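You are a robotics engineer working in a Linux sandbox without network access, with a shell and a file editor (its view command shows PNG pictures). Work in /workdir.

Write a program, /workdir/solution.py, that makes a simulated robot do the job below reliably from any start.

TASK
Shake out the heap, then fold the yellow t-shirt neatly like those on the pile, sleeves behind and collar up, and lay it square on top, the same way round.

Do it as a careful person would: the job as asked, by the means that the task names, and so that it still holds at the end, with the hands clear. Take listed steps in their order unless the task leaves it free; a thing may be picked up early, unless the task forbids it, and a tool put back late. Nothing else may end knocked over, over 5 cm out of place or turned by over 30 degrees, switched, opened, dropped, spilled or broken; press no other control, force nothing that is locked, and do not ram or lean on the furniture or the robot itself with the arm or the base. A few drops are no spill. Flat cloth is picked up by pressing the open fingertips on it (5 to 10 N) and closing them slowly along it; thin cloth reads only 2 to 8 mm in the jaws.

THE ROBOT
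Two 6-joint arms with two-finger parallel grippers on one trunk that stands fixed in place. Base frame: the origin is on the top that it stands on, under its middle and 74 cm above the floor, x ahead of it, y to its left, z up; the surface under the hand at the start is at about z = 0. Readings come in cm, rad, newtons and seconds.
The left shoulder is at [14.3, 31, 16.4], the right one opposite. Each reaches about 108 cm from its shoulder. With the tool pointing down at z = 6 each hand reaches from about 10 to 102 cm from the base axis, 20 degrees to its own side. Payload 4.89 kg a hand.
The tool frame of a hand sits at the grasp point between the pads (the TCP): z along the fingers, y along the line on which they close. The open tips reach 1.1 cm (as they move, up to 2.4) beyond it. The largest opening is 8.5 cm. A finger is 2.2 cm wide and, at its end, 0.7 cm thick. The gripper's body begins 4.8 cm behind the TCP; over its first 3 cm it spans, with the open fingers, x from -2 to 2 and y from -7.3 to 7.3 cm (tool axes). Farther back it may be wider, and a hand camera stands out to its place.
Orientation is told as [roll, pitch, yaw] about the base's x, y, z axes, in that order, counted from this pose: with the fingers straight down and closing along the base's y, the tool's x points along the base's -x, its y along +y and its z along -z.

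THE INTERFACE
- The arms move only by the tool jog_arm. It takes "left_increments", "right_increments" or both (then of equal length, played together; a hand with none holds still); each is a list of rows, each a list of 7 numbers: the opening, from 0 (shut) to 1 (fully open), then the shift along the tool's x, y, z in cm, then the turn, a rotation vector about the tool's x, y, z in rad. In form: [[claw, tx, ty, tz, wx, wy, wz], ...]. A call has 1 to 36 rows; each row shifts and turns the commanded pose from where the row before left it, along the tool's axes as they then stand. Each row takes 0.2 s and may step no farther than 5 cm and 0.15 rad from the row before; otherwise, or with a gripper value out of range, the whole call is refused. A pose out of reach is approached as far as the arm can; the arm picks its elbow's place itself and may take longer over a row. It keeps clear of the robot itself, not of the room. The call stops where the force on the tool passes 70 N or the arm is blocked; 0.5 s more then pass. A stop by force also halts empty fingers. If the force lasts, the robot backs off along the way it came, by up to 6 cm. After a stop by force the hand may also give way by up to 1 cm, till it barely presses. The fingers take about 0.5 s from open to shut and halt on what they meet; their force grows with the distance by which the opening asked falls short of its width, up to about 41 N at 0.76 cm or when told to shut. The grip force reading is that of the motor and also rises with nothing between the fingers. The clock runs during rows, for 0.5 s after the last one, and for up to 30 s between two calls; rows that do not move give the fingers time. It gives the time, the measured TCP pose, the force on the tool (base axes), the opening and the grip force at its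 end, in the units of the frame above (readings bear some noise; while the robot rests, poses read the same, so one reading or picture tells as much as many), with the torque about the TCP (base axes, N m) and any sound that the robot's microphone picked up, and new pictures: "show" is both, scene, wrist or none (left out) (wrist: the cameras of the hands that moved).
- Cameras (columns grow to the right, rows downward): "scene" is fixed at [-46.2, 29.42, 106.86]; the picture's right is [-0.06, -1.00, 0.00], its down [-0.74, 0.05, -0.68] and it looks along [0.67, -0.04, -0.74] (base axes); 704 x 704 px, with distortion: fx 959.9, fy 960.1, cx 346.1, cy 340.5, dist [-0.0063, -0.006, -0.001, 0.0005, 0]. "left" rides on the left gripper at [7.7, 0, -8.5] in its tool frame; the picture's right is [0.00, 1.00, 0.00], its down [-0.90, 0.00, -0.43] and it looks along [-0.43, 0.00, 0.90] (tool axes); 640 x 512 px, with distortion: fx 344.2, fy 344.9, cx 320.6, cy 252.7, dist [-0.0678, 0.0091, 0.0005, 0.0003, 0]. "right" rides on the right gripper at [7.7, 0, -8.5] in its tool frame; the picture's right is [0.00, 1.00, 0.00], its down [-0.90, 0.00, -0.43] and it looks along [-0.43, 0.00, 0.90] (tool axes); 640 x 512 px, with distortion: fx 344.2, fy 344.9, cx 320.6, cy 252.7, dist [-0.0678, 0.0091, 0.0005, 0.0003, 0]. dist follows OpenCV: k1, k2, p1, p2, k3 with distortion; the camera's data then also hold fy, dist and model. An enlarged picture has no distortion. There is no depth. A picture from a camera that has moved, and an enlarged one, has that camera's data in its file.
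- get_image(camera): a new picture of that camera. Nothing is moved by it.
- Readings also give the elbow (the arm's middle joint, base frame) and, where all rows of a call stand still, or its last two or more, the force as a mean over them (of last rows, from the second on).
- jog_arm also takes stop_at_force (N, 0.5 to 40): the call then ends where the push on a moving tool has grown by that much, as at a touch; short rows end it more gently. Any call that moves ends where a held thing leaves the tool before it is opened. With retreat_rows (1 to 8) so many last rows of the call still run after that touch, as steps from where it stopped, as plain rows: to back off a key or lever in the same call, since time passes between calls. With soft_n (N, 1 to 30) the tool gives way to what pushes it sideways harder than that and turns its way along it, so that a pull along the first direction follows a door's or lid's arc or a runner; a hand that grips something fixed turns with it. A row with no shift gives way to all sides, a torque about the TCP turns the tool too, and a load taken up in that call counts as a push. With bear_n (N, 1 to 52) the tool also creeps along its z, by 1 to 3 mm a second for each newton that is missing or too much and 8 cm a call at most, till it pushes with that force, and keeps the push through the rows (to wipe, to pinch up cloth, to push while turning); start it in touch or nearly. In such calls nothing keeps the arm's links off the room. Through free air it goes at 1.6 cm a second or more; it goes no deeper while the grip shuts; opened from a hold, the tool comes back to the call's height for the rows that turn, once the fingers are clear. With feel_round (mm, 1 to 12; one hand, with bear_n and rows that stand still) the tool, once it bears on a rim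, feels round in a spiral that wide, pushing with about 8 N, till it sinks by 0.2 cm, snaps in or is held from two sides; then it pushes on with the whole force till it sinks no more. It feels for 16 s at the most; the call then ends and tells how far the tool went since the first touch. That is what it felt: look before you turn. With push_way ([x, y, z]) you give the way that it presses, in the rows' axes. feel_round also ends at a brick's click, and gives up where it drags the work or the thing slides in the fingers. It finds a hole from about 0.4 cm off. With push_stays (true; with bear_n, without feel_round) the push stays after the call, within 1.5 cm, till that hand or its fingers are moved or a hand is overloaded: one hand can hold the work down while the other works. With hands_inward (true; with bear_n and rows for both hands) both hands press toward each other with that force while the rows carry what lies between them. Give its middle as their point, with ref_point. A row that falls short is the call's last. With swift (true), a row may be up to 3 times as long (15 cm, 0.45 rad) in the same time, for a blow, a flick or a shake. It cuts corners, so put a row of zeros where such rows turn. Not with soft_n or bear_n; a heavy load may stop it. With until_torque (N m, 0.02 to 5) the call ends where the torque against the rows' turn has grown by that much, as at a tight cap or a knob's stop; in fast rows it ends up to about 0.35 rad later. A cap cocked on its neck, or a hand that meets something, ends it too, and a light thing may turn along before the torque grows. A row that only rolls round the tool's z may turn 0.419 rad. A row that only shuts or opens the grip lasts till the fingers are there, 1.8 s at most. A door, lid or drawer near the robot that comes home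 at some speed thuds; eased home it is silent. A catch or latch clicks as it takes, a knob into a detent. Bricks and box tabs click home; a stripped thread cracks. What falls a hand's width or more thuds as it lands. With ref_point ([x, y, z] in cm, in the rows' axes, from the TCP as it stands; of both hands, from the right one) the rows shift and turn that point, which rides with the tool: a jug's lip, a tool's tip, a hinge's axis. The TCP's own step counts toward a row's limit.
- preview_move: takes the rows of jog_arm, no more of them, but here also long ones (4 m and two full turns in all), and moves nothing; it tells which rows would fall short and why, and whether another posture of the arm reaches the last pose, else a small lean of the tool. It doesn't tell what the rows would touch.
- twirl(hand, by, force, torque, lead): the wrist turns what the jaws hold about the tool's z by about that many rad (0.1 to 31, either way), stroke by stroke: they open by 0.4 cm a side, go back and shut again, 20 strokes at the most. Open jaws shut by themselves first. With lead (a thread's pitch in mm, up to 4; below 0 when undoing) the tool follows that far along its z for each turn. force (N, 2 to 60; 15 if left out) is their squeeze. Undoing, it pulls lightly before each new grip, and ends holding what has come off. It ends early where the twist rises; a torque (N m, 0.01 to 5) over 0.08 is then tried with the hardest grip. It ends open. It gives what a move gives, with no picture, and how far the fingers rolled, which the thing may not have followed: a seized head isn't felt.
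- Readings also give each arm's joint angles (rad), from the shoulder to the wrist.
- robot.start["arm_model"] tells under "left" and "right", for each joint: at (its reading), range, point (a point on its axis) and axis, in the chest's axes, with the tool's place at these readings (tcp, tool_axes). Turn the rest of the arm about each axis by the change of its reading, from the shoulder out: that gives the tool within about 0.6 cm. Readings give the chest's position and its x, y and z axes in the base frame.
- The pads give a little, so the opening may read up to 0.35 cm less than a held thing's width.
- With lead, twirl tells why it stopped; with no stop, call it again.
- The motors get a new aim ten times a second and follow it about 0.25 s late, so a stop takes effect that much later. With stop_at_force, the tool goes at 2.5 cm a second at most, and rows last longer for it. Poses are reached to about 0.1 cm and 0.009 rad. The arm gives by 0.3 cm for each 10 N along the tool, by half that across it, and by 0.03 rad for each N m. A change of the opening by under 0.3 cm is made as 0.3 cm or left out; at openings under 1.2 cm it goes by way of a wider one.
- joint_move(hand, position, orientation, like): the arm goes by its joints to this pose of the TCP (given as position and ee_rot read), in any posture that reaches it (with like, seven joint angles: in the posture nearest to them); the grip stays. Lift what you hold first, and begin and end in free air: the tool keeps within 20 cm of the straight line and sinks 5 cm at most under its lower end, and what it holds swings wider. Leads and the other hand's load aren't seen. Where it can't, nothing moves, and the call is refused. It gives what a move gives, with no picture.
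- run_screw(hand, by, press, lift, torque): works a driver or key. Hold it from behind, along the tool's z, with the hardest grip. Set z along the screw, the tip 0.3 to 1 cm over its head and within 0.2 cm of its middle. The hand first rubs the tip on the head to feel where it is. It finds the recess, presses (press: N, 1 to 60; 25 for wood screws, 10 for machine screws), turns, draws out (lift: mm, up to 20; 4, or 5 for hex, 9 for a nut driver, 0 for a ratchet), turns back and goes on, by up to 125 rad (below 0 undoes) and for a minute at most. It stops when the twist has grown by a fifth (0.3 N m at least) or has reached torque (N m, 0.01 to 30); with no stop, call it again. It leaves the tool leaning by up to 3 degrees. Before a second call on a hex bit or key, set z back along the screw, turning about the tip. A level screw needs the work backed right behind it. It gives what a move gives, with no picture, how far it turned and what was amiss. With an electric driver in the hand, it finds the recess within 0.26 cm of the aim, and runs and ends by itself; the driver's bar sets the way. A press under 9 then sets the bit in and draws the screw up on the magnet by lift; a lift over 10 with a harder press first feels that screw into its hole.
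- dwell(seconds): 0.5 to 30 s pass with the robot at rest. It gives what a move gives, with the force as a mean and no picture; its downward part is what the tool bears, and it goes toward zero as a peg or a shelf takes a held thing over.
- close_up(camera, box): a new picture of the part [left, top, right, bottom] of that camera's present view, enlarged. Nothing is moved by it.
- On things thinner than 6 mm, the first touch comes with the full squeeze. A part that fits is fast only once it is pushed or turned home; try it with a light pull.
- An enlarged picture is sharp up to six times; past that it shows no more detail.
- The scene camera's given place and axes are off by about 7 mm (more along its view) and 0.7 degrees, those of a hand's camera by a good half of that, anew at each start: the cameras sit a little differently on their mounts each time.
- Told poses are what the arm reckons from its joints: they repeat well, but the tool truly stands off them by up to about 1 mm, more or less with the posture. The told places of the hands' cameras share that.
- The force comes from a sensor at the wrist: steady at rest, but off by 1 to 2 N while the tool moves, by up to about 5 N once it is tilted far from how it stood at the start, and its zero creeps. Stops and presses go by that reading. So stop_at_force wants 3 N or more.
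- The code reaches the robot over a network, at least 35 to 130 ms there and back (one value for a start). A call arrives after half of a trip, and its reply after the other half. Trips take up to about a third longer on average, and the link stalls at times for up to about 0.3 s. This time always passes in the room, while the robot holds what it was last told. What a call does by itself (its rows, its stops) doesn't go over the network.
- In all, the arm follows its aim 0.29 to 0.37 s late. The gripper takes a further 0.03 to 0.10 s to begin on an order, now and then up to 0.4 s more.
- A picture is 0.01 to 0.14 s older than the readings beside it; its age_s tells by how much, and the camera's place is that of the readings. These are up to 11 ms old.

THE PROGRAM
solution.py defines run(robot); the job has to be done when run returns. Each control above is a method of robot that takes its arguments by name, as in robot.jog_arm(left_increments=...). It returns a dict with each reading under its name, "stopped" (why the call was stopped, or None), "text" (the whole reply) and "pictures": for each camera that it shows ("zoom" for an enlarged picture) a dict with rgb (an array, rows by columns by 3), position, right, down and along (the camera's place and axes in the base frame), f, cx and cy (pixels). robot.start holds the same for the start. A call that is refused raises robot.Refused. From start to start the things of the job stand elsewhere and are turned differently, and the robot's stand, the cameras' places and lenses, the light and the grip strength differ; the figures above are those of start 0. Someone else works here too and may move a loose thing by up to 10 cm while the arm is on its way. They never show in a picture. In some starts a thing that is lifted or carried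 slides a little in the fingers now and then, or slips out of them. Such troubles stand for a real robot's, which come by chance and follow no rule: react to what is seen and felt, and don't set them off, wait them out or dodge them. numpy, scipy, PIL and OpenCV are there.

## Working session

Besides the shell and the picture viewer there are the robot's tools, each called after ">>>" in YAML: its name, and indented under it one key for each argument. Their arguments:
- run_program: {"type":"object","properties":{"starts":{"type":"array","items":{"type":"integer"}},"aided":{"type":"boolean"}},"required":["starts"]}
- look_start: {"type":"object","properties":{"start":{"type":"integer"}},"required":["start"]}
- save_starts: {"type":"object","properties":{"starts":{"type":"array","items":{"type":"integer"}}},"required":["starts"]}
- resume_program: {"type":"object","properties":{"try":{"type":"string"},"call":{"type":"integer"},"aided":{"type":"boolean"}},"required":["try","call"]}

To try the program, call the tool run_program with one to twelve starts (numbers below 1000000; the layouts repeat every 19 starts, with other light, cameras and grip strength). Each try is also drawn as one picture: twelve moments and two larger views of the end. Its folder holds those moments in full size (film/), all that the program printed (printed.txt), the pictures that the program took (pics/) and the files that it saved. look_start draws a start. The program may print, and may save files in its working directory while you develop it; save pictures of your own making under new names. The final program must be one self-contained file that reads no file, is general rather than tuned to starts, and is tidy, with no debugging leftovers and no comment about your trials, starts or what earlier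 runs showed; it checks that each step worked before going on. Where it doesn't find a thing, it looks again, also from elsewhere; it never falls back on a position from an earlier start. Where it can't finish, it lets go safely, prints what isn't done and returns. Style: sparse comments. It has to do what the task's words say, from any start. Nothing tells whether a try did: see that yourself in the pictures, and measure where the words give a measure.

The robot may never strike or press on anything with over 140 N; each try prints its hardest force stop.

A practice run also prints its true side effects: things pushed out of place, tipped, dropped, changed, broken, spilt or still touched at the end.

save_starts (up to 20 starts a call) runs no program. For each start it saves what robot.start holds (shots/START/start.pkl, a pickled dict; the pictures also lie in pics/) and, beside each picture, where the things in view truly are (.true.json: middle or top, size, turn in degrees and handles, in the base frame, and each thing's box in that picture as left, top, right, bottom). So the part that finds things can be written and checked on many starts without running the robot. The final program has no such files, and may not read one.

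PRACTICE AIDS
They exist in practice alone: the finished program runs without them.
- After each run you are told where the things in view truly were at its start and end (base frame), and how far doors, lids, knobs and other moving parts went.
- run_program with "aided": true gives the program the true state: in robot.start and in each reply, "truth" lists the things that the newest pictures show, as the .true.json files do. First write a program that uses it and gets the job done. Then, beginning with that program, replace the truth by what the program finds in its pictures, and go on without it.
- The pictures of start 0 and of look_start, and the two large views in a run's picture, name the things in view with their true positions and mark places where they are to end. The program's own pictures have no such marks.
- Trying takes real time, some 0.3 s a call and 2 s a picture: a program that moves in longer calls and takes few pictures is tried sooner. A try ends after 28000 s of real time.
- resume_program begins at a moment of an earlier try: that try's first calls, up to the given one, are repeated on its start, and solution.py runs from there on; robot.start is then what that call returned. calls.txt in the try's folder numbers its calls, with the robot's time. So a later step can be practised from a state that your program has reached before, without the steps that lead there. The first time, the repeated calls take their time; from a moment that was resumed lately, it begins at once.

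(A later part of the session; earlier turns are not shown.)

```bash
cd /workdir; sed -n 1,420p src/c_job.py
```

```text
# ---------------------------------------------------------------- the job

SIDE = {"left": 1, "right": -1}
PARK = {"left": (vec(32, 32, 58), tool(-20, 5), 0.5), "right": (vec(38, -22, 38), tool(10, -5), 0.5)}


class Grip:
    """A pinch from above: where, with which tool axes, how it sweeps inward while it shuts, and how high the cloth and its support are."""

    def __init__(self, centre, axes, inward, sweep=0.0, height=0.7, floor=0.0):
        self.centre, self.axes, self.inward, self.sweep, self.height, self.floor = centre, axes, inward, sweep, height, floor

    def over(self):
        return at(self.centre, self.height + 1) - 11 * self.axes[:, 2], self.axes, 0.5

    def down(self, opening=4.2):
        rise = self.height + 0.2 + 1.1 * abs(self.axes[2, 0]) + opening / 2 * abs(self.axes[2, 1])
        return at(self.centre, rise) - tip_reach(opening) * self.axes[:, 2], self.axes, opening / FULL_OPENING

    def way(self):
        return [self.over(), tips(at(self.centre, self.floor + 0.3), self.axes, 0.5)]


def closing_along(way, slack=(0, -20, 20), leans=(0, -15, 15, -30, 30, -42, 42)):
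    """Cost and axes of tools that close about along a level direction."""
    yaws = [(abs(off), wrap(heading(way) + off + flip)) for off in slack for flip in (-90, 90)]
    return [(off / 30 + abs(lean) / 25 + abs(yaw) / 300, tool(yaw, lean)) for off, yaw in yaws for lean in leans]


class Job:
    def __init__(self, robot):
        self.hands = Hands(robot)
        self.lane, self.laid = 19.0, np.zeros((2, 2))

    # ------------------------------------------------------------ looking

    def view(self, hand, z=0.6):
        return Plan(self.hands.picture(hand), z, self.hands.walls)

    def withdraw(self):
        H = self.hands
        if any(H.claw[h] < 0.25 for h in HANDS):
            H.play({h: [(*H.pose(h)[:2], max(0.35, H.claw[h]))] for h in HANDS})
        low = [h for h in HANDS if H.position(h)[2] < 11]
        if low:
            H.play(H.trace({h: [(H.position(h) - 4 * H.axes(h)[:, 2] + 2 * UP,), (H.position(h) - 7 * H.axes(h)[:, 2] + 5 * UP,)] for h in low}))

    def look(self, z=0.6):
        """The shirt from above, with both hands out of the way."""
        H = self.hands
        self.withdraw()
        shirt = None
        for hand, x, y, lean in (("left", 42, self.lane - 1, -14), ("left", 40, 34, -20), ("right", 42, -14, -20), ("left", 42, 12, -30)):
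            H.travel({hand: (vec(x, y, 50), tool(0, lean), 1.0), OTHER[hand]: PARK[OTHER[hand]]})
            shirt = self.view(hand, z).cloth() or shirt
            if shirt and shirt.whole:
                break
        if not shirt:
            raise Trouble("the yellow shirt is not to be seen")
        keep(H, shirt, "look")  #dbg
        if H.pile and self.pile_moved(shirt.plan):
            self.find_pile()
        return shirt

    def pile_moved(self, plan):
        pile = self.hands.pile
        top = plan.coloured()
        return top and np.mean(pile.outside(np.c_[plan.raised(top.points, pile.shape.plan.z), np.zeros(len(top.points))]) > 2) > 0.05

    def aim(self, hands, target, height, offsets=((0, 0), (6, 0), (6, 6), (11, 0), (11, 8))):
        """Puts a hand's camera about above a place, with the fingers out of the picture's middle; tells which hand."""
        H, found = self.hands, []
        for hand in hands:
            options = []
            for offset in offsets:
                for yaw in (0, 30, -30, 60, -60):
                    for lean in (-12, -24):
                        R = tool(yaw, lean)
                        p = at(target + offset, height) - R @ vec(7.7, 0, -8.5)
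                        options.append((np.linalg.norm(offset) / 4 + abs(yaw) / 90 + abs(lean + 12) / 30, [(p, R, 1.0)]))
            ways, room = H.choose({hand: options}, 3)
            found.append((room, hand, ways[hand][0]))
            if room > 2:
                break
        _, hand, pose = max(found, key=lambda f: f[0])
        H.travel({hand: pose})
        return hand

    def pile_top(self, near):
        """The top shirt of the pile, seen from right above."""
        H = self.hands
        z = H.pile.shape.plan.z if H.pile else 6.0
        for _ in range(3):
            self.aim(["right"], near, 44 + z)
            top = self.view("right", z).coloured()
            if not top:
                return None
            near = top.middle
            if top.whole and np.linalg.norm(near - top.plan.eye[:2]) < 15:
                break
        return top

    def find_pile(self, near=None):
        H = self.hands
        near = H.pile.frame.origin if H.pile else near
        for place in ([] if near is None else [near]) + [vec(24, -22), vec(36, -34), vec(36, -4)]:
            top = self.pile_top(place)
            if top:
                break
        else:
            raise Trouble("the pile is not to be seen")
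        if not H.pile:
            H.travel({"right": (H.position("right") + vec(6, 17, 0), H.axes("right"), 1.0)})
            aside = self.view("right", top.plan.z).coloured()
            if not aside or np.linalg.norm(aside.middle - top.middle) > 5:
                raise Trouble("the pile is not to be seen from two sides")
            top = Plan(top.plan.picture, height_of(top, aside), H.walls).coloured() or top
        H.pile = Pile(top)
        keep(H, top, "pile")  #dbg
        print("pile", H.pile.frame.origin.round(1), round(heading(H.pile.frame.axis), 1), np.round([H.pile.length, H.pile.width, H.pile.top], 1))  #dbg
        self.lane = float(np.clip(self.pile_edge(21, 29) + 29.5, 18.5, max(18.5, min(26, H.walls[1] - 34))))

    def pile_edge(self, near, far):
        """How far to the left the pile reaches between two values of x."""
        outline = self.hands.pile.shape.outline
        return outline[(outline[:, 0] > near) & (outline[:, 0] < far), 1].max(initial=-30)

    def survey(self):
        H = self.hands
        H.travel({"left": (vec(42, 20, 54), tool(0, -12), 1.0), "right": PARK["right"]})
        picture = H.picture("left")
        H.walls = Plan(picture, 0, H.walls).walls()
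        print("walls", H.walls.round(1))  #dbg
        plan = Plan(picture, 5, H.walls)
        heap, pile = plan.cloth(), plan.coloured()
        self.find_pile(pile and pile.middle)
        return heap or self.look(5)

    # ------------------------------------------------------------ gripping

    def plan(self, options, enough=2.0, others=()):
        """Of each hand's (cost, way, grip) options the best, as ways and grips; where that is tight, other sets are tried."""
        best = None
        for choices in chain([options], others):
            ways, room = self.hands.choose(choices, enough)
            if not best or room > best[0] + 0.3:
                best = room, ways, {h: next(o[2] for o in choices[h] if o[1] is ways[h]) for h in choices}
            if room > 0.9:
                break
        if best[0] < -0.3:
            raise Trouble("the arms cannot reach there")
        return best[1:]

    def pinch(self, grips, opening=4.2, force=8):
        """Presses the open fingertips on the cloth and shuts them slowly; a miss is tried again farther in."""
        H = self.hands
        H.travel({h: grip.over() for h, grip in grips.items()})
        for _ in range(3):
            H.go({h: [grip.down(opening)] for h, grip in grips.items()}, 3.5)
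            shut = np.r_[np.zeros(4), np.linspace(0, 1, 7)[1:], 1, 1]
            rows = {h: [(H.position(h) + 0.06 * (i % 2) * H.axes(h)[:, 0] + at(grip.inward, 0) * grip.sweep * lead, H.axes(h), (1 - k) * opening / FULL_OPENING)
                        for i, (k, lead) in enumerate(zip(shut, np.r_[shut[1:], 1]))] for h, grip in grips.items()}
            if not H.play(rows, bear_n=force):
                H.play({h: [H.pose(h)[:2] + (0,)] for h in grips})
            note(H, "pinched")  #dbg
            grips = {h: Grip(g.centre + 0.6 * g.inward, g.axes, g.inward, 0.6 * g.sweep, g.height) for h, g in grips.items() if H.width(h) < 0.15}
            if not grips:
                return
            H.go({h: [(H.position(h) - 2 * H.axes(h)[:, 2], None, 0.5)] for h in grips})
            opening += 0.4
        raise Trouble("the fingers did not catch the cloth")

    def shake(self, hands, depth):
        H = self.hands
        H.play({h: [(H.position(h) - depth * k * UP, H.axes(h), 0) for k in (1, 0, 1, 0, 0)] for h in hands}, swift=True)

    def take_heap(self, heap):
        """Takes the heap by its top, or presses on it and pinches if it is low; tells with which hand."""
        H = self.hands
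        for _ in range(4):
            middle = heap.middle
            hand = "right" if middle[1] < 28 else "left"
            tools = [(lean / 25 + abs(yaw - 20) / 60, tipped(tool(yaw), middle - vec(6, 42 * SIDE[hand]), lean))
                     for yaw, lean in product((20, 50, -10, -40), (0, 12, 24, 36))]
            floor = H.pile.top * (H.pile.outside(at(middle, 0)) < 2)
            H.travel({OTHER[hand]: PARK[OTHER[hand]]})
            way = self.plan({hand: [(cost, [(at(middle, floor + 9.5) - k * R[:, 2], R, 0.7) for k in (9, 0)], None) for cost, R in tools]})[0][hand]
            H.travel({hand: (way[0][0] + 8 * UP, way[0][1], 1.0)})
            seen = self.view(hand, 5).cloth()
            keep(H, seen, "heap")  #dbg
            if seen and np.linalg.norm(seen.middle - middle) < 5:
                H.go({hand: way})
                H.play({hand: [(*H.pose(hand)[:2], 0)]})
                note(H, "top")  #dbg
                if not H.holds(hand):
                    grips = [(cost, Grip(middle, R, vec(0, 0), height=floor + 4, floor=floor)) for cost, R in tools]
                    self.pinch(self.plan({hand: [(cost, grip.way(), grip) for cost, grip in grips]})[1], force=6)
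                return hand
            heap = self.look(5)
        raise Trouble("the heap does not stay where it was seen")

    def corner_options(self, hand, shirt, corner, extra=0.0):
        inward = shirt.inward(corner, 5)
        tools = closing_along(perp(inward), (0, -25, 25, -50, 50, 75, -75), (0, -20, 20, -35, 35))
        grips = [(cost + extra, Grip(corner + 2.5 * inward, R, inward, height=1.0)) for cost, R in tools]
        return [(cost, grip.way() + [(vec(45, 20 * SIDE[hand], 35), *self.hoist(hand)[0][1:])], grip) for cost, grip in grips]

    def take_corner(self, hand, shirt, merit):
        """Pinches a corner of the outline that has a high merit and is within reach; tells where."""
        merit = merit + 1.5 * np.minimum(shirt.sharpness(10), 1.3)
        peaks = np.flatnonzero(merit == ndimage.maximum_filter1d(merit, 33, mode="wrap"))
        options = [o for i in peaks[np.argsort(-merit[peaks])][:3]
                   for o in self.corner_options(hand, shirt, shirt.outline[i], 1.5 * (merit.max() - merit[i]))]
        grips = self.plan({hand: options})[1]
        self.pinch(grips, 4.5)
        return grips[hand].centre

    def take_pair(self, shirt):
        """Pinches two corners far apart, but not the two that the shirt was last laid by; tells whether there were such."""
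        pairs = [np.array(pair) for pair in permutations(shirt.corners(), 2) if pair[0][1] > pair[1][1] + 10]
        spans = [np.linalg.norm(pair[0] - pair[1]) * (np.linalg.norm(pair - self.laid, axis=1).max() > 8) for pair in pairs]
        wide = [pairs[i] for i in np.argsort(spans)[::-1][:4] if spans[i] > max(42, max(spans) - 5)]
        print("    pairs", [(p.round(1).tolist(), np.linalg.norm(p[0] - p[1]).round(1)) for p in wide])  #dbg
        options = ({h: self.corner_options(h, shirt, corner) for h, corner in zip(HANDS, pair)} for pair in wide)
        try:
            grips = self.plan(next(options), others=options)[1]
        except (Trouble, StopIteration):
            return False
        self.pinch(grips, 4.5)
        return True

    # ------------------------------------------------------------ shaking out

    @staticmethod
    def hoist(hand):
        return [(vec(45, 5, 35), tool(-30 * SIDE[hand], 10), 0), (vec(47, 3, 66), tool(-50 * SIDE[hand], 45), 0)]

    def pass_on(self, holder, taker, short=False):
        """Hangs the shirt up, shakes it and lays it in a line; the taker pinches the far end. Tells the line's length."""
        H, s, free = self.hands, SIDE[taker], OTHER[holder]
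        ways = {holder: [(None,), (at(H.position(holder), 25),)] + self.hoist(holder)}
        if H.claw[free] == 0:
            ways[free] = [(H.position(free) - 6 * H.axes(free)[:, 2], None, 0.6), blend(H.pose(free), PARK[free], 0.7), PARK[free]]
        H.go(ways)
        self.shake([holder], 12)
        high, low = tool(-55 * SIDE[holder], 45), tool(-20 * SIDE[holder])
        if s < 0:
            way = [(vec(49, -11, 55), high), (vec(47, 37, 3.5), low)]
        elif short:
            way = [(vec(45, 18, 50), high), (vec(45, 14, 36), turned(high, low, 0.3)), (vec(51, -16, 3.5), low)]
        else:
            way = [(vec(44, 24, 55), high), (vec(52, -24, 3.5), low)]
        H.go({holder: way})
        note(H, "laid")  #dbg
        held = H.position(holder)[:2]
        if holder == taker:
            self.withdraw()
        H.travel({taker: (vec(50, 6 + 14 * s, 42), tool(0, -15), 1.0)})
        shirt = self.view(taker, 1.0).cloth()
        if not shirt:
            raise Trouble("the yellow shirt is not where it was laid")
        keep(H, shirt, "line")  #dbg
        reach = np.linalg.norm(shirt.outline - held, axis=1)
        end = self.take_corner(taker, shirt, reach - 0.12 * shirt.outline[:, 0])
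        print("    length", np.linalg.norm(end - held).round(1))  #dbg
        return np.linalg.norm(end - held)

    def lay_across(self):
        """Lifts the shirt by the two corners held, draws it taut, shakes it and lays it out towards the far side."""
        H = self.hands
        span = min(np.linalg.norm(H.position("left") - H.position("right")), 52)
        left = float(np.clip(self.pile_edge(15, 34) + 43, 37, max(37, H.walls[1] - 17)))
        H.go({h: [(at(H.position(h), 20),), (vec(44, left - 3 - span * (s < 0), 50), tool(-50 * s, 10), 0)] for h, s in SIDE.items()})
        H.play(H.trace({"right": [(vec(44, left - 58, 50),)]}, 1), stop_at_force=4)
        note(H, "taut")  #dbg
        span = H.position("left")[1] - H.position("right")[1] - 1
        self.shake(HANDS, 10)
        options = {}
        for h, s in SIDE.items():
            y, end = left - span * (s < 0), H.walls[0] - 10.5
            options[h] = []
            for (first, x), yaw, last in product(((-25, 25), (-25, 28), (-10, 31)), (30, 10), (25, 10)):
                near = tipped(tool(-30 * s), (1, 0), first)
                way = [(vec(x, y - 3, 37), near, 0), (vec(x + 2, y - 3, 30), near, 0), (vec(end, y, 3.5), tipped(tool(-yaw * s), (1, 0), last), 0)]
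                way.insert(2, blend(way[1], way[2], 0.7))
                options[h].append(((x - 25) / 2 + abs(yaw - 30) / 40 + abs(last - 25) / 30, way, None))
        H.go(self.plan(options, 1.5)[0])
        note(H, "across")  #dbg
        self.laid = np.array([H.position(h)[:2] for h in HANDS])

    def shake_out(self, hand):
        """From the corner that this hand holds to the lowest one, till the two lie far apart; then out onto the table."""
        for _ in range(3):
            if self.pass_on(hand, OTHER[hand]) > 39:
                break
            hand = OTHER[hand]
        self.lay_across()

    def lay_flat(self, shirt, ends):
        """Lifts the shirt by its shoulders, shakes it and draws it down with the collar near; tells whether they were in reach."""
        H = self.hands

        def pose(s, x, z, lean=0, inward=0, span=27.0):
            return vec(x, self.lane + s * span / 2, z), tipped(tool(-90 * s, inward), (1, 0), lean), 0

        options = {}
        for h, s in SIDE.items():
            inward = shirt.inward(ends[s], 3)
            options[h] = []
            for off in (0, -20, 20, -40, 40):
                for lean in (0, 15, -15, 30, -30):
                    grip = Grip(ends[s] + 1.1 * inward, tool(heading(inward) - 90 * s + off, lean), inward)
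                    options[h].append((abs(off) / 20 + abs(lean) / 25, grip.way() + [pose(s, 40, 50)], grip))
        try:
            grips = self.plan(options)[1]
        except Trouble:
            return False
        self.pinch(grips, force=7)
        H.go({h: [(at(H.position(h), 15),), pose(s, 40, 50)] for h, s in SIDE.items()})
        self.shake(HANDS, 8)
        far = H.walls[0] - 8
        H.go({h: [pose(s, 40, 48, 10), pose(s, far, 47, 20), pose(s, 36, 26, -5), pose(s, 25, 14, -25, 15)] for h, s in SIDE.items()}, [4.8, 4.8, 4.5, 4])
        # The hands land close together and then part, which draws the sleeves out flat.
        H.go({h: [pose(s, 22.5, 7, -30, 15, 19), pose(s, 21.5, 2.9, -35, 10, 14)] for h, s in SIDE.items()}, 3)
        H.go({h: [pose(s, 21, 2.8, -38, 10, 27.5)] for h, s in SIDE.items()}, 2)
        note(H, "flat")  #dbg
        return True

    def spread(self, shirt, anew):
        """Works on the shirt till it lies flat on its front with the collar near; gives its shape and frame."""
        H, by_shoulders = self.hands, anew
        for turn in range(8):
            neck = shirt.area > 600 and find_neck(shirt)
            face_up = ends = None
            if neck:
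                frame, side = neck
                a, b = frame.local(shirt.blots).T
                face_up = np.sum((a > 4) & (a < 22) & (np.abs(b) < 9)) > 8 * Plan.SCALE ** 2
                flat = not face_up and (turn or not anew) and lies_flat(shirt, frame)
                if flat and abs(heading(flat.axis)) < 8 and abs(flat.origin[1] - self.lane) < 4:
                    return shirt, flat
                ends = not face_up and not by_shoulders and find_shoulders(shirt, frame, side)
            if H.now["time_s"] > 250: raise Trouble("enough")  #dbg
            by_shoulders = bool(ends) and self.lay_flat(shirt, ends)
            if by_shoulders:
                pass
            elif face_up:
                # Which hand holds which sleeve decides the face that comes to lie up.
                side = side or -1
                hand = "left" if side < 0 else "right"
                self.take_corner(hand, shirt, -np.linalg.norm(shirt.outline - frame.place(mirrored(CUFF, side)), axis=1))
                self.shake_out(hand)
            elif self.take_pair(shirt):
                self.lay_across()
            elif shirt.area < 340 or H.pile.outside(at(shirt.middle, 0)) < 2:
                self.pass_on(self.take_heap(shirt), "left", short=True)
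                self.shake_out("left")
            else:
                self.take_corner("left", shirt, np.linalg.norm(shirt.outline - shirt.middle, axis=1) + 0.2 * shirt.outline[:, 1])
                self.shake_out("left")
            shirt = self.look()
        raise Trouble("the shirt would not lie flat")

    # ------------------------------------------------------------ folding

    def fold_side(self, shirt, frame, s, line):
        """Turns one side with its sleeve over the line b = s * line."""
        H, out = self.hands, s * frame.side
        a, b = frame.local(shirt.outline).T
        b = s * b
        hem = min(np.median(a[(a > 35) & (np.abs(b) < line)]) - 2.5, (H.walls[0] - 8 - frame.place((0, s * HEM[1]))[0]) / frame.axis[0])
        tip = np.argmax(np.where(a < 26, b, 0))
        cuff = [(0.5 * k, shirt.outline[np.argmax(np.where((a < 26) & (a >= a[tip] + k), b, 0))]) for k in (0, 2, 4.5)]
        edges = {True: cuff, False: [(0, frame.place((hem, s * b[np.abs(a - hem) < 1].max())))]}
        options = {}
        for sleeve in (True, False):
            tools = [(cost, R, 2.1) for cost, R in closing_along(out, (0, -20, 20, -40, 40), (0, -15, 15, -30, 30) if sleeve else (0, 15, 21, 27))]
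            if sleeve:
                tools += [(cost + 3, R, 0.0) for cost, R in closing_along(frame.axis, (0,), (0, -20, 20))]
            options[sleeve] = []
            for (cost, R, sweep), (extra, edge) in product(tools, edges[sleeve]):
                grip = Grip(edge - (1.0 if sweep else 2.2) * out, R, -out, sweep)
                held = grip.centre - sweep * out
                r = (held - frame.origin) @ out - line
                crease = held - r * out
                arc = [(r * np.cos(f), 0.8 + 0.7 * r * np.sin(f) if sleeve else 1.2 + 0.85 * r * np.sin(f)) for f in np.radians([30, 60, 90, 120, 150])]
                arc += [(-r, 2.2), (-r, 2.0 + (s > 0))] if sleeve else [(-r - 0.8, 2.2), (-r, 1.5)]
                for share in (1, 0.5, 0):
                    way = [tips(at(crease + u * out, z), tipped(R, out, share * roll)) for (u, z), roll in zip(arc, (-5, 0, 8, 16, 24, 32, 35))]
                    # The opened fingers brush on, which lays the gripped edge flat.
                    way += [tips(at(crease - (r + u) * out, arc[-1][1] + z), way[-1][1], 0.3) for u, z in ((0, 0), (3, 0.3), (4, 8))]
                    options[sleeve].append((cost + (1 - share) * (1 if sleeve else 3) + extra, grip.way() + way, grip))
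        ways, grips = self.plan({"left": options[True], "right": options[False]}, 1.3, [{"left": options[False], "right": options[True]}])
        for h in HANDS: print("   ", h, grips[h].centre.round(1), euler(grips[h].axes), euler(ways[h][-1][1]))  #dbg
        self.pinch(grips)
        H.go({h: ways[h][2:9] for h in HANDS}, 3.5)
        H.go({h: ways[h][9:10] + [(None,)] + ways[h][10:] for h in HANDS}, 3)

    def fold_sides(self, shirt, frame):
        line = self.hands.pile.width / 2 - 1.85
        for s in (-1, 1):
            self.fold_side(shirt, frame, s, line)
            shirt = self.look(1.0)
            if s < 0:
                frame = shirt.fit(frame, np.vstack([COLLAR[COLLAR[:, 1] > -8], BODY[BODY[:, 1] > 0]]))
            a, b = frame.local(shirt.outline).T
            edge = s * b[(s * b > 0) & (a > 6) & (a < a.max() - 4)]
            print("    side", s, "edge", np.percentile(edge, [0, 50, 100]).round(1), "hem", a.max().round(1))  #dbg
            if edge.max() > line + 3.5 or np.median(edge) < line - 3 or a.max() < 41:
                raise Trouble("a side did not fold over neatly")
        return shirt, frame

    def fold_up(self, shirt, frame):
        """Carries the hem over towards the collar."""
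        H = self.hands
        a, b = frame.local(shirt.points).T
        hem = np.percentile(a, 99.3)
        edges = dict(zip((-1, 1), np.percentile(b[a > hem - 8], [1, 99])))
```

```bash
cd /workdir; sed -n '421,$p' src/c_job.py
```

```text
        start = min(hem - 1.7, (H.walls[0] - 6.3 - frame.origin[0]) / frame.axis[0])
        options = {}
        for h, s in SIDE.items():
            centre = frame.place((start, edges[s] - 1.2 * s))
            grips = [(abs(off) / 20 + lean / 30 + roll / 12, Grip(centre, tipped(tool(heading(frame.axis) + off, lean), -s * frame.side, roll), -s * frame.side, 0.5, 1.6))
                     for off, lean, roll in product((0, 15, -15), (20, 27, 34), (0, 8, 14))]
            options[h] = [(cost, grip.way(), grip) for cost, grip in grips]
        self.pinch(self.plan(options)[1], force=10)
        for h, s in SIDE.items():
            R = H.axes(h)
            a, b = frame.local((H.position(h) + 2.4 * R[:, 2])[:2])
            travel = 2 * (HEM[0] - H.pile.length - (hem - a)) - 6.2
            end = frame.place((a - travel, b))
            options[h] = []
            for off, lean, roll in product((0, 15, -15), (15, 0, -15, -30), (0, 10, 18)):
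                Q = tipped(tool(heading(frame.axis) + off, lean), -s * frame.side, roll)
                way = [tips(at(frame.place((a - travel * (1 - np.cos(np.pi * u)) / 2, b)), 1.5 + 3 * u + 0.3 * travel * np.sin(np.pi * u)), turned(R, Q, u))
                       for u in np.linspace(0, 1, 7)[1:]]
                way += [tips(at(end + k * frame.axis, z), Q, 0.3) for k, z in ((0, 4.5), (0, 10), (4, 14))]
                options[h].append((abs(off) / 20 + (15 - lean) / 30 + roll / 30, way, None))
        ways = self.plan(options, 1.5)[0]
        H.go({h: ways[h][:6] for h in HANDS}, 3.5)
        note(H, "over")  #dbg
        H.go({h: ways[h][6:7] + [(None,)] + ways[h][7:] for h in HANDS}, 3)
        packet = self.look(2.0)
        a, b = frame.local(packet.points).T
        print("    packet a", np.percentile(a, [0, 99.5]).round(1), "b", np.percentile(b, [1, 99]).round(1), "hem-nose", (hem - np.percentile(a, 99.5)).round(1))  #dbg
        if abs(np.ptp(a) - H.pile.length + 2) > 4.5 or np.ptp(b) > H.pile.width + 2:
            raise Trouble("the hem did not fold up neatly")
        return packet

    # ------------------------------------------------------------ stacking

    def stack(self, packet, frame, half=7.2):
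        """Lifts the packet by its fold and drapes it backwards over the pile, which turns its front up."""
        H = self.hands
        self.find_pile()
        pile = H.pile
        a, b = frame.local(packet.points).T
        middle = np.percentile(b, [2, 98]).mean()
        fold = np.percentile(a[np.abs(b - middle) < 8], 99.5)
        grips = {h: Grip(frame.place((fold - 1, middle + s * half)), tool(heading(frame.axis) - 90 * s, 12), -frame.axis, 1.5, 2.8) for h, s in SIDE.items()}
        front, rear = pile.length / 2, 2.1 - pile.length / 2
        steps = ((front + 6, 24, 0), (front + 3.5, 20.5, 0.2), (front - 4.5, 17.5, 0.5), (-1.5, 12, 0.85), (rear + 3, 7, 1), (rear, 3.2, 1))
        options = {}
        for h, s in SIDE.items():
            b = s * half + 0.7 * middle
            upright, options[h] = tool(heading(pile.frame.axis) - 90 * s, 12), []
            for twist, (lean, way) in product((0, -20, 20), [(0, 0), *product((18, 35, 50), range(-180, 180, 20))]):
                R = tipped(tool(heading(pile.frame.axis) - 90 * s + twist), direction(way), lean)
                poses = [tips(at(pile.frame.place((a, b)), pile.top + z), turned(upright, R, u)) for a, z, u in steps]
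                poses += [tips(at(pile.frame.place((rear + a, b)), pile.top + z), R, 0.3) for a, z in ((0, 3.2), (-1, 7.5), (1.5, 14))]
                options[h].append((abs(twist) / 25 + lean / 30, poses, None))
        ways = self.plan(options)[0]
        print("    place", [euler(ways[h][-1][1]) for h in HANDS])  #dbg
        self.pinch(grips, 4.6, 9)
        H.go({h: [tips(at(g.centre - k * frame.axis, z), g.axes) for k, z in ((3, 10), (6, 20), (3, pile.top + 24))] for h, g in grips.items()}, 3.5)
        H.go({h: ways[h][:2] for h in HANDS}, 3.5)
        H.picture("left"); tell(H)  #dbg
        H.go({h: ways[h][2:6] for h in HANDS}, 3)
        note(H, "placed")  #dbg
        H.go({h: ways[h][6:7] + [(None,)] + ways[h][7:] for h in HANDS}, 3)
        H.go({h: [(H.position(h) + vec(10, 0, 14), None, 1.0)] for h in HANDS})

    def check_stack(self):
        H, pile = self.hands, self.hands.pile
        H.travel({"left": PARK["left"], "right": (vec(38, -14, 40), tool(10, -5), 1.0)})
        shirt = self.view(self.aim(["right"], pile.frame.origin, pile.top + 45), pile.top + 1.5).cloth()
        if not shirt:
            raise Trouble("the shirt is not on the pile")
        keep(H, shirt, "end")  #dbg
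        seen = np.percentile(pile.frame.local(shirt.outline), [1, 99], axis=0)
        off = seen - np.outer((-0.5, 0.5), (pile.length, pile.width))
        print("    edges off (rear, right / front, left)", off.round(1).tolist(), "fill", round(shirt.area / np.prod(seen[1] - seen[0]), 2))  #dbg
        if np.abs(off).max() > 2.5:
            raise Trouble("the shirt does not lie square on the pile")

    # ------------------------------------------------------------ the whole job

    def let_go(self):
        """Lowers what is held to the table before the hands open."""
        H = self.hands
        high = [h for h in HANDS if H.holds(h) and H.position(h)[2] > 12]
        try:
            if high:
                H.go({h: [(vec(46, H.position(h)[1], H.position(h)[2]),), (vec(48, H.position(h)[1], 8),)] for h in high})
        except Trouble:
            pass
        self.withdraw()

    def attempt(self, keep_hold, anew):
        H = self.hands
        holders = [h for h in HANDS if H.holds(h)]
        if holders and keep_hold:
            self.shake_out(holders[0])
        else:
            self.let_go()
        shirt, frame = self.fold_sides(*self.spread(self.look() if H.pile else self.survey(), anew))
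        self.stack(self.fold_up(shirt, frame), frame)
        self.check_stack()


def run(robot):
    job, reasons = Job(robot), [None, ""]
    for _ in range(8):
        try:
            job.attempt("slipped" in reasons[-1], reasons[-1] == reasons[-2])
            print("The yellow shirt lies folded on the pile.")
            return
        except (Trouble, robot.Refused) as trouble:
            reasons.append(str(trouble))
            print("Trying again:", trouble)
            note(job.hands, "trouble")  #dbg
            if job.hands.now["time_s"] > 200: break  #dbg
    print("Not done: the shirt is not folded on the pile, because", reasons[-1])
    job.let_go()
```

```bash
cd /workdir; ls runs/019_start11 runs/019_start11/film runs/019_start2 | head -90; cat tools/ov.py; cat tools/mont.py; cat tools/lg.sh; cat tools/dry.py
```

```text
runs/019_start11:
calls.txt
film
film.png
pics
printed.txt
solution.py
v01_pile.pkl
v01_pile.png
v02_heap.pkl
v02_heap.png
v03_line.pkl
v03_line.png
v04_line.pkl
v04_line.png
v05_look.pkl
v05_look.png
v06_look.pkl
v06_look.png
v07_look.pkl
v07_look.png
v08_look.pkl
v08_look.png
v09_look.pkl
v09_look.png
v10_pile.pkl
v10_pile.png
v11_end.pkl
v11_end.png

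runs/019_start11/film:
00_0s.png
01_12s.png
02_24s.png
03_44s.png
04_63s.png
05_77s.png
06_92s.png
07_104s.png
08_119s.png
09_149s.png
10_171s.png
11_190s.png

runs/019_start2:
calls.txt
film
film.png
pics
printed.txt
solution.py
v01_pile.pkl
v01_pile.png
v02_heap.pkl
v02_heap.png
v03_line.pkl
v03_line.png
v04_line.pkl
v04_line.png
v05_look.pkl
v05_look.png
v06_look.pkl
v06_look.png
v07_look.pkl
v07_look.png
v08_look.pkl
v08_look.png
v09_look.pkl
v09_look.png
v10_pile.pkl
v10_pile.png
v11_end.pkl
v11_end.png
import sys; sys.path.insert(0,'/workdir/tools')
from geo import *
# ov.py out x0 x1 y0 y1 res z files...
out=sys.argv[1]; x0,x1,y0,y1,res,z=map(float,sys.argv[2:8]); ims=[]
for f in sys.argv[8:]:
    im=ortho(load(f),x0,x1,y0,y1,res,z,grid=False).astype(np.float32)
    im=np.clip(im*(215/max(np.percentile(im,97),1)),0,255).astype(np.uint8)
    im=drawgrid(im,x0,x1,y0,y1,res); cv2.putText(im,f[-32:],(30,12),0,0.4,(0,0,255)); ims.append(im)
cols=max(1,min(len(ims),1700//ims[0].shape[1]))
while len(ims)%cols: ims.append(ims[0]*0)
cv2.imwrite(out,np.vstack([np.hstack(ims[i:i+cols]) for i in range(0,len(ims),cols)]))
import sys,cv2,numpy as np
def mont(files,out,cols=4,w=400,labels=None):
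    ims=[]
    for i,f in enumerate(files):
        im=cv2.imread(f) if isinstance(f,str) else f
        s=w/im.shape[1]
        im=cv2.resize(im,None,fx=s,fy=s,interpolation=cv2.INTER_AREA)
        lab=labels[i] if labels else (f[-28:] if isinstance(f,str) else str(i))
        cv2.putText(im,lab,(3,14),0,0.45,(0,0,0),3);cv2.putText(im,lab,(3,14),0,0.45,(255,255,255),1)
        ims.append(im)
    h=max(i.shape[0] for i in ims)
    rows=(len(ims)+cols-1)//cols
    M=np.zeros((rows*h,cols*w,3),np.uint8)
    for i,im in enumerate(ims):
        M[i//cols*h:i//cols*h+im.shape[0],i%cols*w:i%cols*w+im.shape[1]]=im[:,:w]
    cv2.imwrite(out,M)
if __name__=='__main__':
    mont(sys.argv[4:],sys.argv[1],int(sys.argv[2]),int(sys.argv[3]))
#!/bin/bash
for d in "$@"; do echo "== $d"; grep -v "choose\|truth\|^left_\|^right_\|^left $\|^right\|^rig\|^left$\|  v[0-9][0-9]_pile\|_heap" runs/$d/printed.txt | sed 's/np.float64//g; s/array//g; s/ F\[/F[/g; s/, /,/g' | cut -c1-${W:-150}; done
"""dry.py starts... : runs solution.py on a kinematic stand-in with an idealised shirt."""
import sys,os,pickle,json,glob,time,io,contextlib,traceback; sys.path.insert(0,'/workdir/tools')
from fake import *
S=module(); os.makedirs('/tmp/fk',exist_ok=True); os.chdir('/tmp/fk'); S.keep=lambda *a:None; S.note=lambda *a:None
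WALL={**{k:55.5 for k in (7,9,10,11,12,13,14,17,18)},**{k:65.3 for k in (1,3,4,5,6,8,15,16)},0:75,2:75}
GUESS={5:((26,-28),-15),7:((30,-30),20),9:((20,-28),-25)}
def layout(s):
    T={t['name']:t for f in glob.glob(f'/workdir/shots/{s}/pics/*.true.json') for t in json.load(open(f))['things']}
    b=T.get('folded blue t-shirt'); c,d=(b['centre'][:2],b['yaw']+90) if b else GUESS[s]
    return np.array(T['yellow t-shirt']['centre'][:2]),S.Frame(c,S.direction(d))
Y=(160,120,25)
half=np.array([S.NAPE,(1.2,3),S.NECK,S.SHOULDER,S.CUFF,S.CUFF_END,S.ARMPIT,S.HEM-(2,0)]); full=np.vstack([half,half[::-1]*(1,-1)])
def one(s):
    heap,PF=layout(s); st=dict(cloth=[heap+9*S.direction(a) for a in range(0,360,20)],z=5,n=0)
    def draw(F):
        w=WALL[s]; out=[([(63.7,-90),(64.3,-90),(64.3,90),(63.7,90)],0,(100,90,80)),([(0,w-.3),(70,w-.3),(70,w+.3),(0,w+.3)],0,(100,90,80))]
        out.append((PF.place([(-12.2,-10.75),(10,-10.75),(12.2,-5.5),(11,0),(12.2,5.5),(10,10.75),(-12.2,10.75)]),6.2,(50,75,130)))
        out.append((PF.place([(11.5,0)+r*S.direction(a) for r,A in ((6,range(100,261,10)),(6.6,range(260,99,-10))) for a in A]),6.2,(40,60,104)))
        return out+[(st['cloth'],st['z'],Y)]
    F=Fake(S,s,draw); J=S.Job
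    class T(J):
        def shake(self,hands,d):
            J.shake(self,hands,d)
            if len(hands)==1: st['pending']=hands[0]
        def view(self,hand,z=0.6):
            h=st.pop('pending',None)
            if h:
                E=self.hands.position(h)[:2] if self.hands.claw[h]==0 else np.array([51,-16.]); st['n']+=1
                w=S.unit(np.array([2,-48.]) if E[1]>10 else np.array([-7,48.])); G=S.Frame(E,w)
                st['cloth']=G.place([(0,2),(10,9),(26,11),(27,0),(26,-11),(10,-9),(0,-2)] if st['n']==1 else [(0,1),(35,10),(50,-2),(35,-10),(0,-1)] if st['n']==2 else [(0,1),(25,10),(40,5),(53,7),(51,-8),(30,-10),(0,-1)]); st['z']=1
            return J.view(self,hand,z)
        def lay_across(self):
            J.lay_across(self); L,R=[(self.hands.position(h)+2.4*self.hands.axes(h)[:,2])[:2] for h in S.HANDS]
            G=S.Frame(L+(0,2),S.direction(S.heading(R-L)-S.heading(S.mirrored(S.HEM,-1)-S.CUFF))).moved(*-S.CUFF)
            st['cloth']=G.place(np.vstack([half[:5],[S.mirrored(S.HEM,-1)],half[6::-1]*(1,-1)]))
        def lay_flat(self,*a):
            r=J.lay_flat(self,*a); st['G']=S.Frame((14,self.lane),S.direction(0)); st['ab']=full.copy(); st['cloth']=st['G'].place(full); return r
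        def fold_side(self,sh,fr,s_,line):
            J.fold_side(self,sh,fr,s_,line); ab=st['ab']=S.along(st['ab'],.3); ab[:,1]=s_*np.minimum(s_*ab[:,1],9); st['cloth']=st['G'].place(ab)
        def look(self,z=.6):
            if z==2: st['ab'][:,0]=np.minimum(st['ab'][:,0],21.5); st['cloth']=st['G'].place(st['ab']); st['z']=2
            return J.look(self,z)
        def check_stack(self,*a):
            st['cloth']=PF.place([(-12,-10.5),(12,-10.5),(12,10.5),(-12,10.5)]); st['z']=8; return J.check_stack(self,*a)
    for name in 'survey take_heap pass_on lay_across lay_flat fold_side fold_up stack check_stack'.split():
        def wrapd(f,name=name):
            def g(self,*a,**k): print(f'@{F.st["time_s"]:.0f} {name}'); return f(self,*a,**k)
            return g
        setattr(T,name,wrapd(getattr(T,name)))
    S.Job=T; t=time.time()
    try: S.run(F)
    except Exception: traceback.print_exc(file=sys.stdout)
    finally: S.Job=J
    print('time',round(F.st['time_s']),'cpu',round(time.time()-t))
quiet='-q' in sys.argv
for s in [int(a) for a in sys.argv[1:] if a!='-q']:
    print('=====',s); buf=io.StringIO()
    with contextlib.redirect_stdout(buf): one(s)
    at=''
    for l in buf.getvalue().splitlines():
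        if not quiet: print(l); continue
        if l.startswith('@'): at=l; continue
        if 'choose' in l and float(l.split()[2])>0.9 and float(l.split()[4])<6: continue
        if l.startswith('    ') and 'choose' not in l and 'File' not in l: continue
        print(at,l)
```

```bash
cd /workdir; for s in 11 2 7; do echo == $s; tail -45 runs/019_start$s/printed.txt | cut -c1-260; done
```

```text
== 11
    flat? sides 6.62 hem [30.1 39.3] sleeves -26.7 22.1 [36.1 24.9] -41.2
    choose: room 4.0 cost 0.6
[1113|83] pinched l[49.0, 32.4, 2.8] F[0.2, -1.3, 7.3] w0.32 r[31.3, 9.9, 2.6] F[1.3, 0.4, 5.4] w0.29
[1291|95] flat l[20.9, 32.2, 2.8] F[-1.6, -1.1, 1.7] w0.29 r[21.0, 4.8, 2.8] F[0.3, -1.2, 0.3] w0.29
  v06_look area 1483
    truth H [[59.0, 32.6, 1.3], [58.3, -1.8, 0.9]] S [[21.1, -1.2, 0.1], [22.9, 42.6, 0.8]] N [15.7, 18.7, 0.2] open 0.85 top 4.0
    neck fits [0.45, 0.98, 0.92]
    flat? sides 0.38 hem [43.  44.5] sleeves -20.7 24.6 [14.7 18.2] -3.9
    choose: room 1.6 cost 3.3
    left [24.2 -2.2] [ 0.  0. -4.] [ 0.  0. -4.]
    right [54.8 -0.5] [  0. -21.  36.] [-26.   3.  40.]
[1363|108] pinched l[24.4, -0.3, 2.7] F[-0.9, -2.1, 7.7] w0.29 r[54.5, 1.4, 2.8] F[0.3, -2.0, 8.3] w0.32
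  v07_look area 1144
    truth H [[59.0, 32.6, 1.3], [58.0, 13.7, 1.8]] S [[24.5, 17.2, 4.7], [22.9, 42.6, 0.8]] N [15.4, 18.9, 0.2] open 0.67 top 4.7
    side -1 edge [7.9 8.9 9.6] hem 45.8
    choose: room 1.0 cost 2.6
    left [23.9 41.1] [ 0. 15. -5.] [18. 14.  0.]
    right [56.3 31.2] [  0. -21.  -5.] [ 37. -17. -17.]
[1506|124] pinched l[24.2, 39.1, 2.7] F[-0.5, -0.2, 11.4] w0.36 r[55.7, 29.4, 2.8] F[-1.7, 2.6, 7.8] w0.32
  tight 0.4 (0.4, 'left', 'own', 'cam', 0)
  v08_look area 718
    truth H [[57.4, 15.6, 2.4], [57.8, 12.4, 1.9]] S [[24.5, 15.2, 2.4], [20.6, 12.9, 3.8]] N [15.3, 18.9, 0.2] open 0.43 top 5.0
    side 1 edge [5.6 7.9 8.6] hem 45.4
    choose: room 1.9 cost 5.6
[1806|149] pinched l[57.6, 18.8, 2.7] F[-4.1, 1.3, 17.1] w0.44 r[56.6, 8.3, 2.8] F[-1.3, -1.8, 12.1] w0.36
    choose: room 0.6 cost 4.6
  tight 0.6 (0.6, 'arms', 'palm-palm', 2)
[1879|154] over l[19.9, 21.9, 6.4] F[-0.9, -1.3, 0.9] w0.4 r[17.6, 11.6, 6.5] F[0.1, 0.0, 1.7] w0.36
  v09_look area 362
    truth H [[10.3, 19.9, 0.2], [11.3, 16.1, 1.5]] S [[24.1, 15.4, 2.0], [20.1, 12.4, 1.7]] N [15.1, 19.2, 0.2] open 0.23 top 6.1
    packet a [-3.5 19.6] b [-8.9  8.3] hem-nose 24.6
    choose: room 10.8 cost 0.0
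  v10_pile area 437
    truth H [[10.3, 19.9, 0.2], [11.3, 16.1, 1.5]] S [[24.1, 15.4, 2.0], [20.1, 12.4, 1.7]] N [15.1, 19.2, 0.2] open 0.23 top 6.1
pile [ 30.5 -27.8] -6.2 [23.7 21.2  6.5]
    choose: room 2.7 cost 1.8
    place [array([ -7., -16., -95.]), array([35.,  4., 85.])]
[2069|171] pinched l[32.3, 24.0, 3.4] F[-1.9, 0.1, 9.6] w0.4 r[31.1, 9.6, 3.4] F[0.8, -1.4, 9.4] w0.76
    truth H [[44.4, -24.9, 4.2], [45.0, -33.1, 5.2]] S [[45.4, -31.0, 15.0], [45.1, -34.1, 11.0]] N [49.6, -28.9, 4.2] open 0.09 top 28.7 box [[41.3, -36.8, 10.1], [46.1, -38.0, 14.5], [50.6, -21.3, 9.6], [43.0, -20.5, 7.8]]
[2327|182] placed l[21.9, -19.1, 12.0] F[-0.6, -0.9, 0.1] w0.32 r[21.4, -34.0, 11.6] F[0.6, -1.3, -0.1] w0.68
    choose: room 10.8 cost 0.0
  v11_end area 440
    truth H [[41.5, -25.8, 6.7], [39.0, -34.1, 6.9]] S [[30.9, -30.3, 7.6], [33.9, -34.1, 7.8]] N [42.1, -29.8, 6.4] open 0.26 top 10.6 box [[17.7, -35.6, 8.4], [38.4, -39.0, 7.7], [41.5, -20.4, 6.4], [21.7, -16.7, 9.0]]
    edges off (rear, right / front, left) [[-0.8, 0.8], [-0.5, -0.5]] fill 0.93
The yellow shirt lies folded on the pile.
== 2
    flat? sides 6.15 hem [30.1 34.8] sleeves -26.6 23.0 [38.8 26.4] -37.9
    choose: room 3.3 cost 1.2
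[1086|95] pinched l[51.0, 34.1, 2.8] F[-1.7, 0.0, 7.8] w0.23 r[35.4, 10.9, 2.6] F[1.1, 1.1, 6.5] w0.76
[1275|110] flat l[21.0, 39.7, 2.8] F[2.3, -1.7, -0.3] w0.23 r[21.0, 12.2, 2.7] F[-0.4, 0.0, 0.1] w0.26
  v06_look area 1508
    truth H [[60.0, 38.2, 0.2], [58.6, 4.8, 1.0]] S [[21.7, 6.8, 0.1], [22.3, 41.7, 0.1]] N [15.0, 25.0, 0.2] open 0.83 top 3.4
    neck fits [0.25, 0.93, 0.93]
    flat? sides 0.28 hem [45.4 46.6] sleeves -19.5 20.0 [13.6 25.4] -4.7
    choose: room 1.2 cost 3.1
    left [23.6  6. ] [ 0.  0. -5.] [ 0.  0. -5.]
    right [55.8  5.3] [ -0. -27.  15.] [-33. -11.  27.]
[1363|124] pinched l[23.7, 7.9, 2.8] F[0.3, -3.0, 7.6] w0.36 r[55.6, 7.4, 2.8] F[-2.1, -0.8, 7.7] w0.33
  v07_look area 1150
    truth H [[60.0, 38.2, 0.2], [58.3, 22.2, 1.4]] S [[22.8, 24.0, 2.5], [22.3, 41.7, 0.1]] N [15.0, 25.1, 0.2] open 0.65 top 4.3
    side -1 edge [7.6 9.  9.3] hem 47.0
    choose: room 0.7 cost 2.8
    choose: room -1.5 cost 8.9
    left [31.4 42.8] [ 0.  0. -4.] [35. -0. -4.]
    right [56.6 37.8] [  0. -21.  16.] [ 38. -28.  -0.]
  tight 0.8 (0.9, 'left', 'joint/reach', 0)
[1500|141] pinched l[31.3, 40.8, 2.6] F[-1.0, -0.1, 12.2] w0.49 r[56.3, 35.7, 2.8] F[1.7, 2.7, 9.3] w0.33
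  v08_look area 775
    truth H [[58.6, 22.2, 2.7], [58.7, 19.7, 1.7]] S [[23.3, 24.2, 3.4], [27.6, 31.4, 2.7]] N [14.9, 25.0, 0.2] open 0.45 top 4.8
    side 1 edge [ 5.6  8.1 10.4] hem 46.6
    choose: room 2.2 cost 5.1
[1664|158] pinched l[58.5, 25.5, 2.9] F[-2.3, -1.1, 10.2] w0.26 r[57.8, 14.4, 2.8] F[-2.0, -1.5, 9.7] w0.23
    choose: room 1.1 cost 4.5
[1732|162] over l[20.7, 28.0, 6.3] F[2.0, -0.4, -0.2] w0.26 r[18.9, 17.0, 6.5] F[0.0, 0.1, 0.0] w0.23
  v09_look area 379
    truth H [[17.0, 25.0, 4.1], [16.2, 23.2, 4.6]] S [[22.4, 24.1, 2.1], [27.8, 31.3, 2.6]] N [15.0, 25.1, 0.2] open 0.23 top 5.9
    packet a [ 0.4 21.2] b [-10.2   9.6] hem-nose 24.9
    choose: room 11.1 cost 0.0
  v10_pile area 437
    truth H [[17.0, 25.0, 4.1], [16.2, 23.2, 4.6]] S [[22.4, 24.1, 2.1], [27.8, 31.3, 2.6]] N [15.0, 25.1, 0.2] open 0.23 top 5.9
pile [ 22.  -14.2] -27.1 [23.6 21.2  6.4]
    choose: room 2.1 cost 0.6
    place [array([  -7.,  -17., -116.]), array([ 0.,  0., 63.])]
[1847|176] pinched l[32.8, 30.5, 3.4] F[2.4, 1.1, 8.6] w0.49 r[31.8, 16.2, 3.3] F[-0.1, -1.5, 9.1] w0.49
    truth H [[38.8, -14.9, 3.3], [32.1, -26.8, 4.8]] S [[35.4, -22.0, 10.5], [39.9, -12.4, 14.8]] N [40.5, -21.5, 4.4] open 0.11 top 28.4 box [[27.2, -26.2, 6.6], [36.5, -30.0, 7.3], [45.5, -14.7, 7.4], [40.2, -11.2, 10.9]]
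[2024|186] placed l[17.1, -3.2, 11.7] F[1.3, -0.7, -0.4] w0.43 r[9.8, -16.5, 12.0] F[0.7, 0.0, 0.2] w0.49
    choose: room 11.1 cost 0.0
  v11_end area 484
    truth H [[35.8, -11.9, 7.7], [26.9, -26.0, 6.8]] S [[26.1, -17.5, 6.8], [27.5, -5.8, 8.4]] N [33.3, -18.3, 6.4] open 0.29 top 10.3 box [[7.5, -18.4, 7.4], [25.5, -27.6, 7.6], [36.3, -9.0, 7.5], [16.6, -1.1, 7.4]]
    edges off (rear, right / front, left) [[-0.3, -0.6], [0.3, 0.7]] fill 0.89
The yellow shirt lies folded on the pile.
== 7
    neck fits [0.23, 0.48, 0.22]
    flat? sides 5.73 hem [30.1 42.4] sleeves -26.6 26.2 [36.4 26.2] -46.7
    choose: room 2.4 cost 1.2
[2431|203] pinched l[50.4, 32.0, 2.8] F[-1.6, -1.8, 7.2] w0.33 r[30.1, 12.3, 2.6] F[0.6, -1.3, 8.7] w0.29
[2562|216] flat l[20.9, 32.2, 2.8] F[0.7, -0.7, 1.3] w0.29 r[20.8, 4.8, 2.8] F[0.8, -0.6, 0.2] w0.29
  v10_look area 1474
    truth H [[58.4, 31.8, 1.2], [59.0, -1.7, 0.2]] S [[22.6, -0.8, 0.1], [22.4, 41.2, 0.1]] N [15.0, 18.8, 0.2] open 0.84 top 3.4
    neck fits [0.26, 0.95, 0.91]
    flat? sides 0.64 hem [43.3 45.6] sleeves -19.9 22.9 [14.3 19.1] -4.2
    choose: room 1.5 cost 2.6
    left [24.  -0.5] [ 0.  0. -4.] [ 0.  0. -4.]
    right [55.2  0.2] [  0. -21.  16.] [-33.  -6.  24.]
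[2713|236] pinched l[24.1, 1.6, 2.8] F[0.0, -2.3, 8.3] w0.68 r[54.8, 2.1, 2.8] F[0.6, -2.3, 8.4] w0.35
  v11_look area 1111
    truth H [[58.4, 31.9, 1.2], [58.8, 12.0, 3.5]] S [[23.6, 17.9, 2.2], [22.5, 41.2, 0.1]] N [14.3, 18.7, 0.2] open 0.65 top 3.8
    side -1 edge [6.3 7.7 7.9] hem 46.8
    choose: room 1.5 cost 3.0
    left [25.  39.8] [ 0. 15. -5.] [18. 14. -0.]
    right [56.6 31.1] [ -0. -21.  -5.] [ 37. -17. -17.]
[2828|256] pinched l[25.2, 37.9, 2.7] F[0.2, 0.9, 10.3] w0.35 r[56.2, 29.3, 2.8] F[0.8, 1.7, 8.5] w0.35
  v12_look area 717
    truth H [[56.9, 15.9, 1.9], [58.6, 10.0, 2.6]] S [[23.2, 16.9, 1.3], [21.5, 16.0, 3.9]] N [14.0, 18.3, 0.2] open 0.42 top 4.0
    side 1 edge [6.4 8.6 8.9] hem 46.6
    choose: room 1.7 cost 6.6
[2968|276] pinched l[58.2, 19.7, 2.7] F[-3.2, -0.4, 11.4] w0.4 r[57.4, 10.3, 2.9] F[-1.3, -2.2, 12.0] w0.35
    choose: room -0.1 cost 5.8
  tight -0.0 (-0.0, 'arms', 'palm-palm', 6)
[3030|280] over l[20.6, 22.4, 6.3] F[0.7, -0.4, 1.3] w0.4 r[18.3, 13.7, 6.3] F[0.9, -0.2, -0.2] w0.33
  v13_look area 337
    truth H [[12.1, 19.3, 1.2], [18.3, 13.9, 5.9]] S [[23.3, 16.8, 1.1], [20.7, 15.7, 1.7]] N [14.0, 18.2, 0.2] open 0.22 top 6.8
    packet a [-0.9 21.5] b [-7.5  8.7] hem-nose 24.1
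    choose: room 4.7 cost 0.0
  v14_pile area 439
    truth H [[12.1, 19.3, 1.2], [18.3, 13.9, 5.9]] S [[23.3, 16.8, 1.1], [20.7, 15.7, 1.7]] N [14.0, 18.2, 0.2] open 0.22 top 6.8
pile [ 14.6 -21.7] -7.5 [23.7 21.4  6.3]
    choose: room 2.6 cost 2.3
    place [array([-18.,  -2., -97.]), array([-49.,  10.,  78.])]
[3133|294] pinched l[33.4, 25.0, 3.2] F[-1.3, 0.6, 8.8] w0.24 r[32.2, 10.6, 3.5] F[1.6, -1.2, 9.1] w0.77
    truth H [[30.1, -19.1, 3.9], [27.6, -28.6, 5.2]] S [[30.2, -26.5, 14.4], [28.0, -27.3, 12.7]] N [30.8, -27.7, 4.7] open 0.08 top 28.4 box [[22.5, -31.0, 7.0], [29.2, -32.7, 16.0], [32.1, -15.5, 22.0], [27.0, -15.1, 9.8]]
[3302|304] placed l[6.6, -12.8, 11.8] F[0.3, -0.4, 0.6] w0.2 r[2.3, -26.6, 11.1] F[0.5, 0.0, -0.3] w0.64
    choose: room 4.7 cost 0.0
  v15_end area 421
    truth H [[25.9, -17.4, 6.4], [24.0, -27.9, 7.7]] S [[16.2, -24.1, 8.2], [17.5, -26.4, 7.1]] N [25.6, -26.6, 6.7] open 0.26 top 10.0 box [[2.2, -28.7, 7.7], [23.4, -33.6, 7.8], [27.8, -16.6, 6.0], [5.0, -11.5, 8.0]]
    edges off (rear, right / front, left) [[0.3, -0.3], [0.7, -1.1]] fill 0.84
The yellow shirt lies folded on the pile.
```

```bash
cd /workdir; mkdir -p view; python3 tools/ov.py view/a.png 10 50 -48 -8 14 8 runs/019_start11/v11_end.pkl; python3 tools/ov.py view/b.png 2 42 -34 6 14 8 runs/019_start2/v11_end.pkl;  python3 tools/ov.py view/c.png -4 36 -42 -2 14 8 runs/019_start7/v15_end.pkl; python3 tools/mont.py view/m.png 3 560 view/a.png view/b.png view/c.png
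```

```text
(no output)
```

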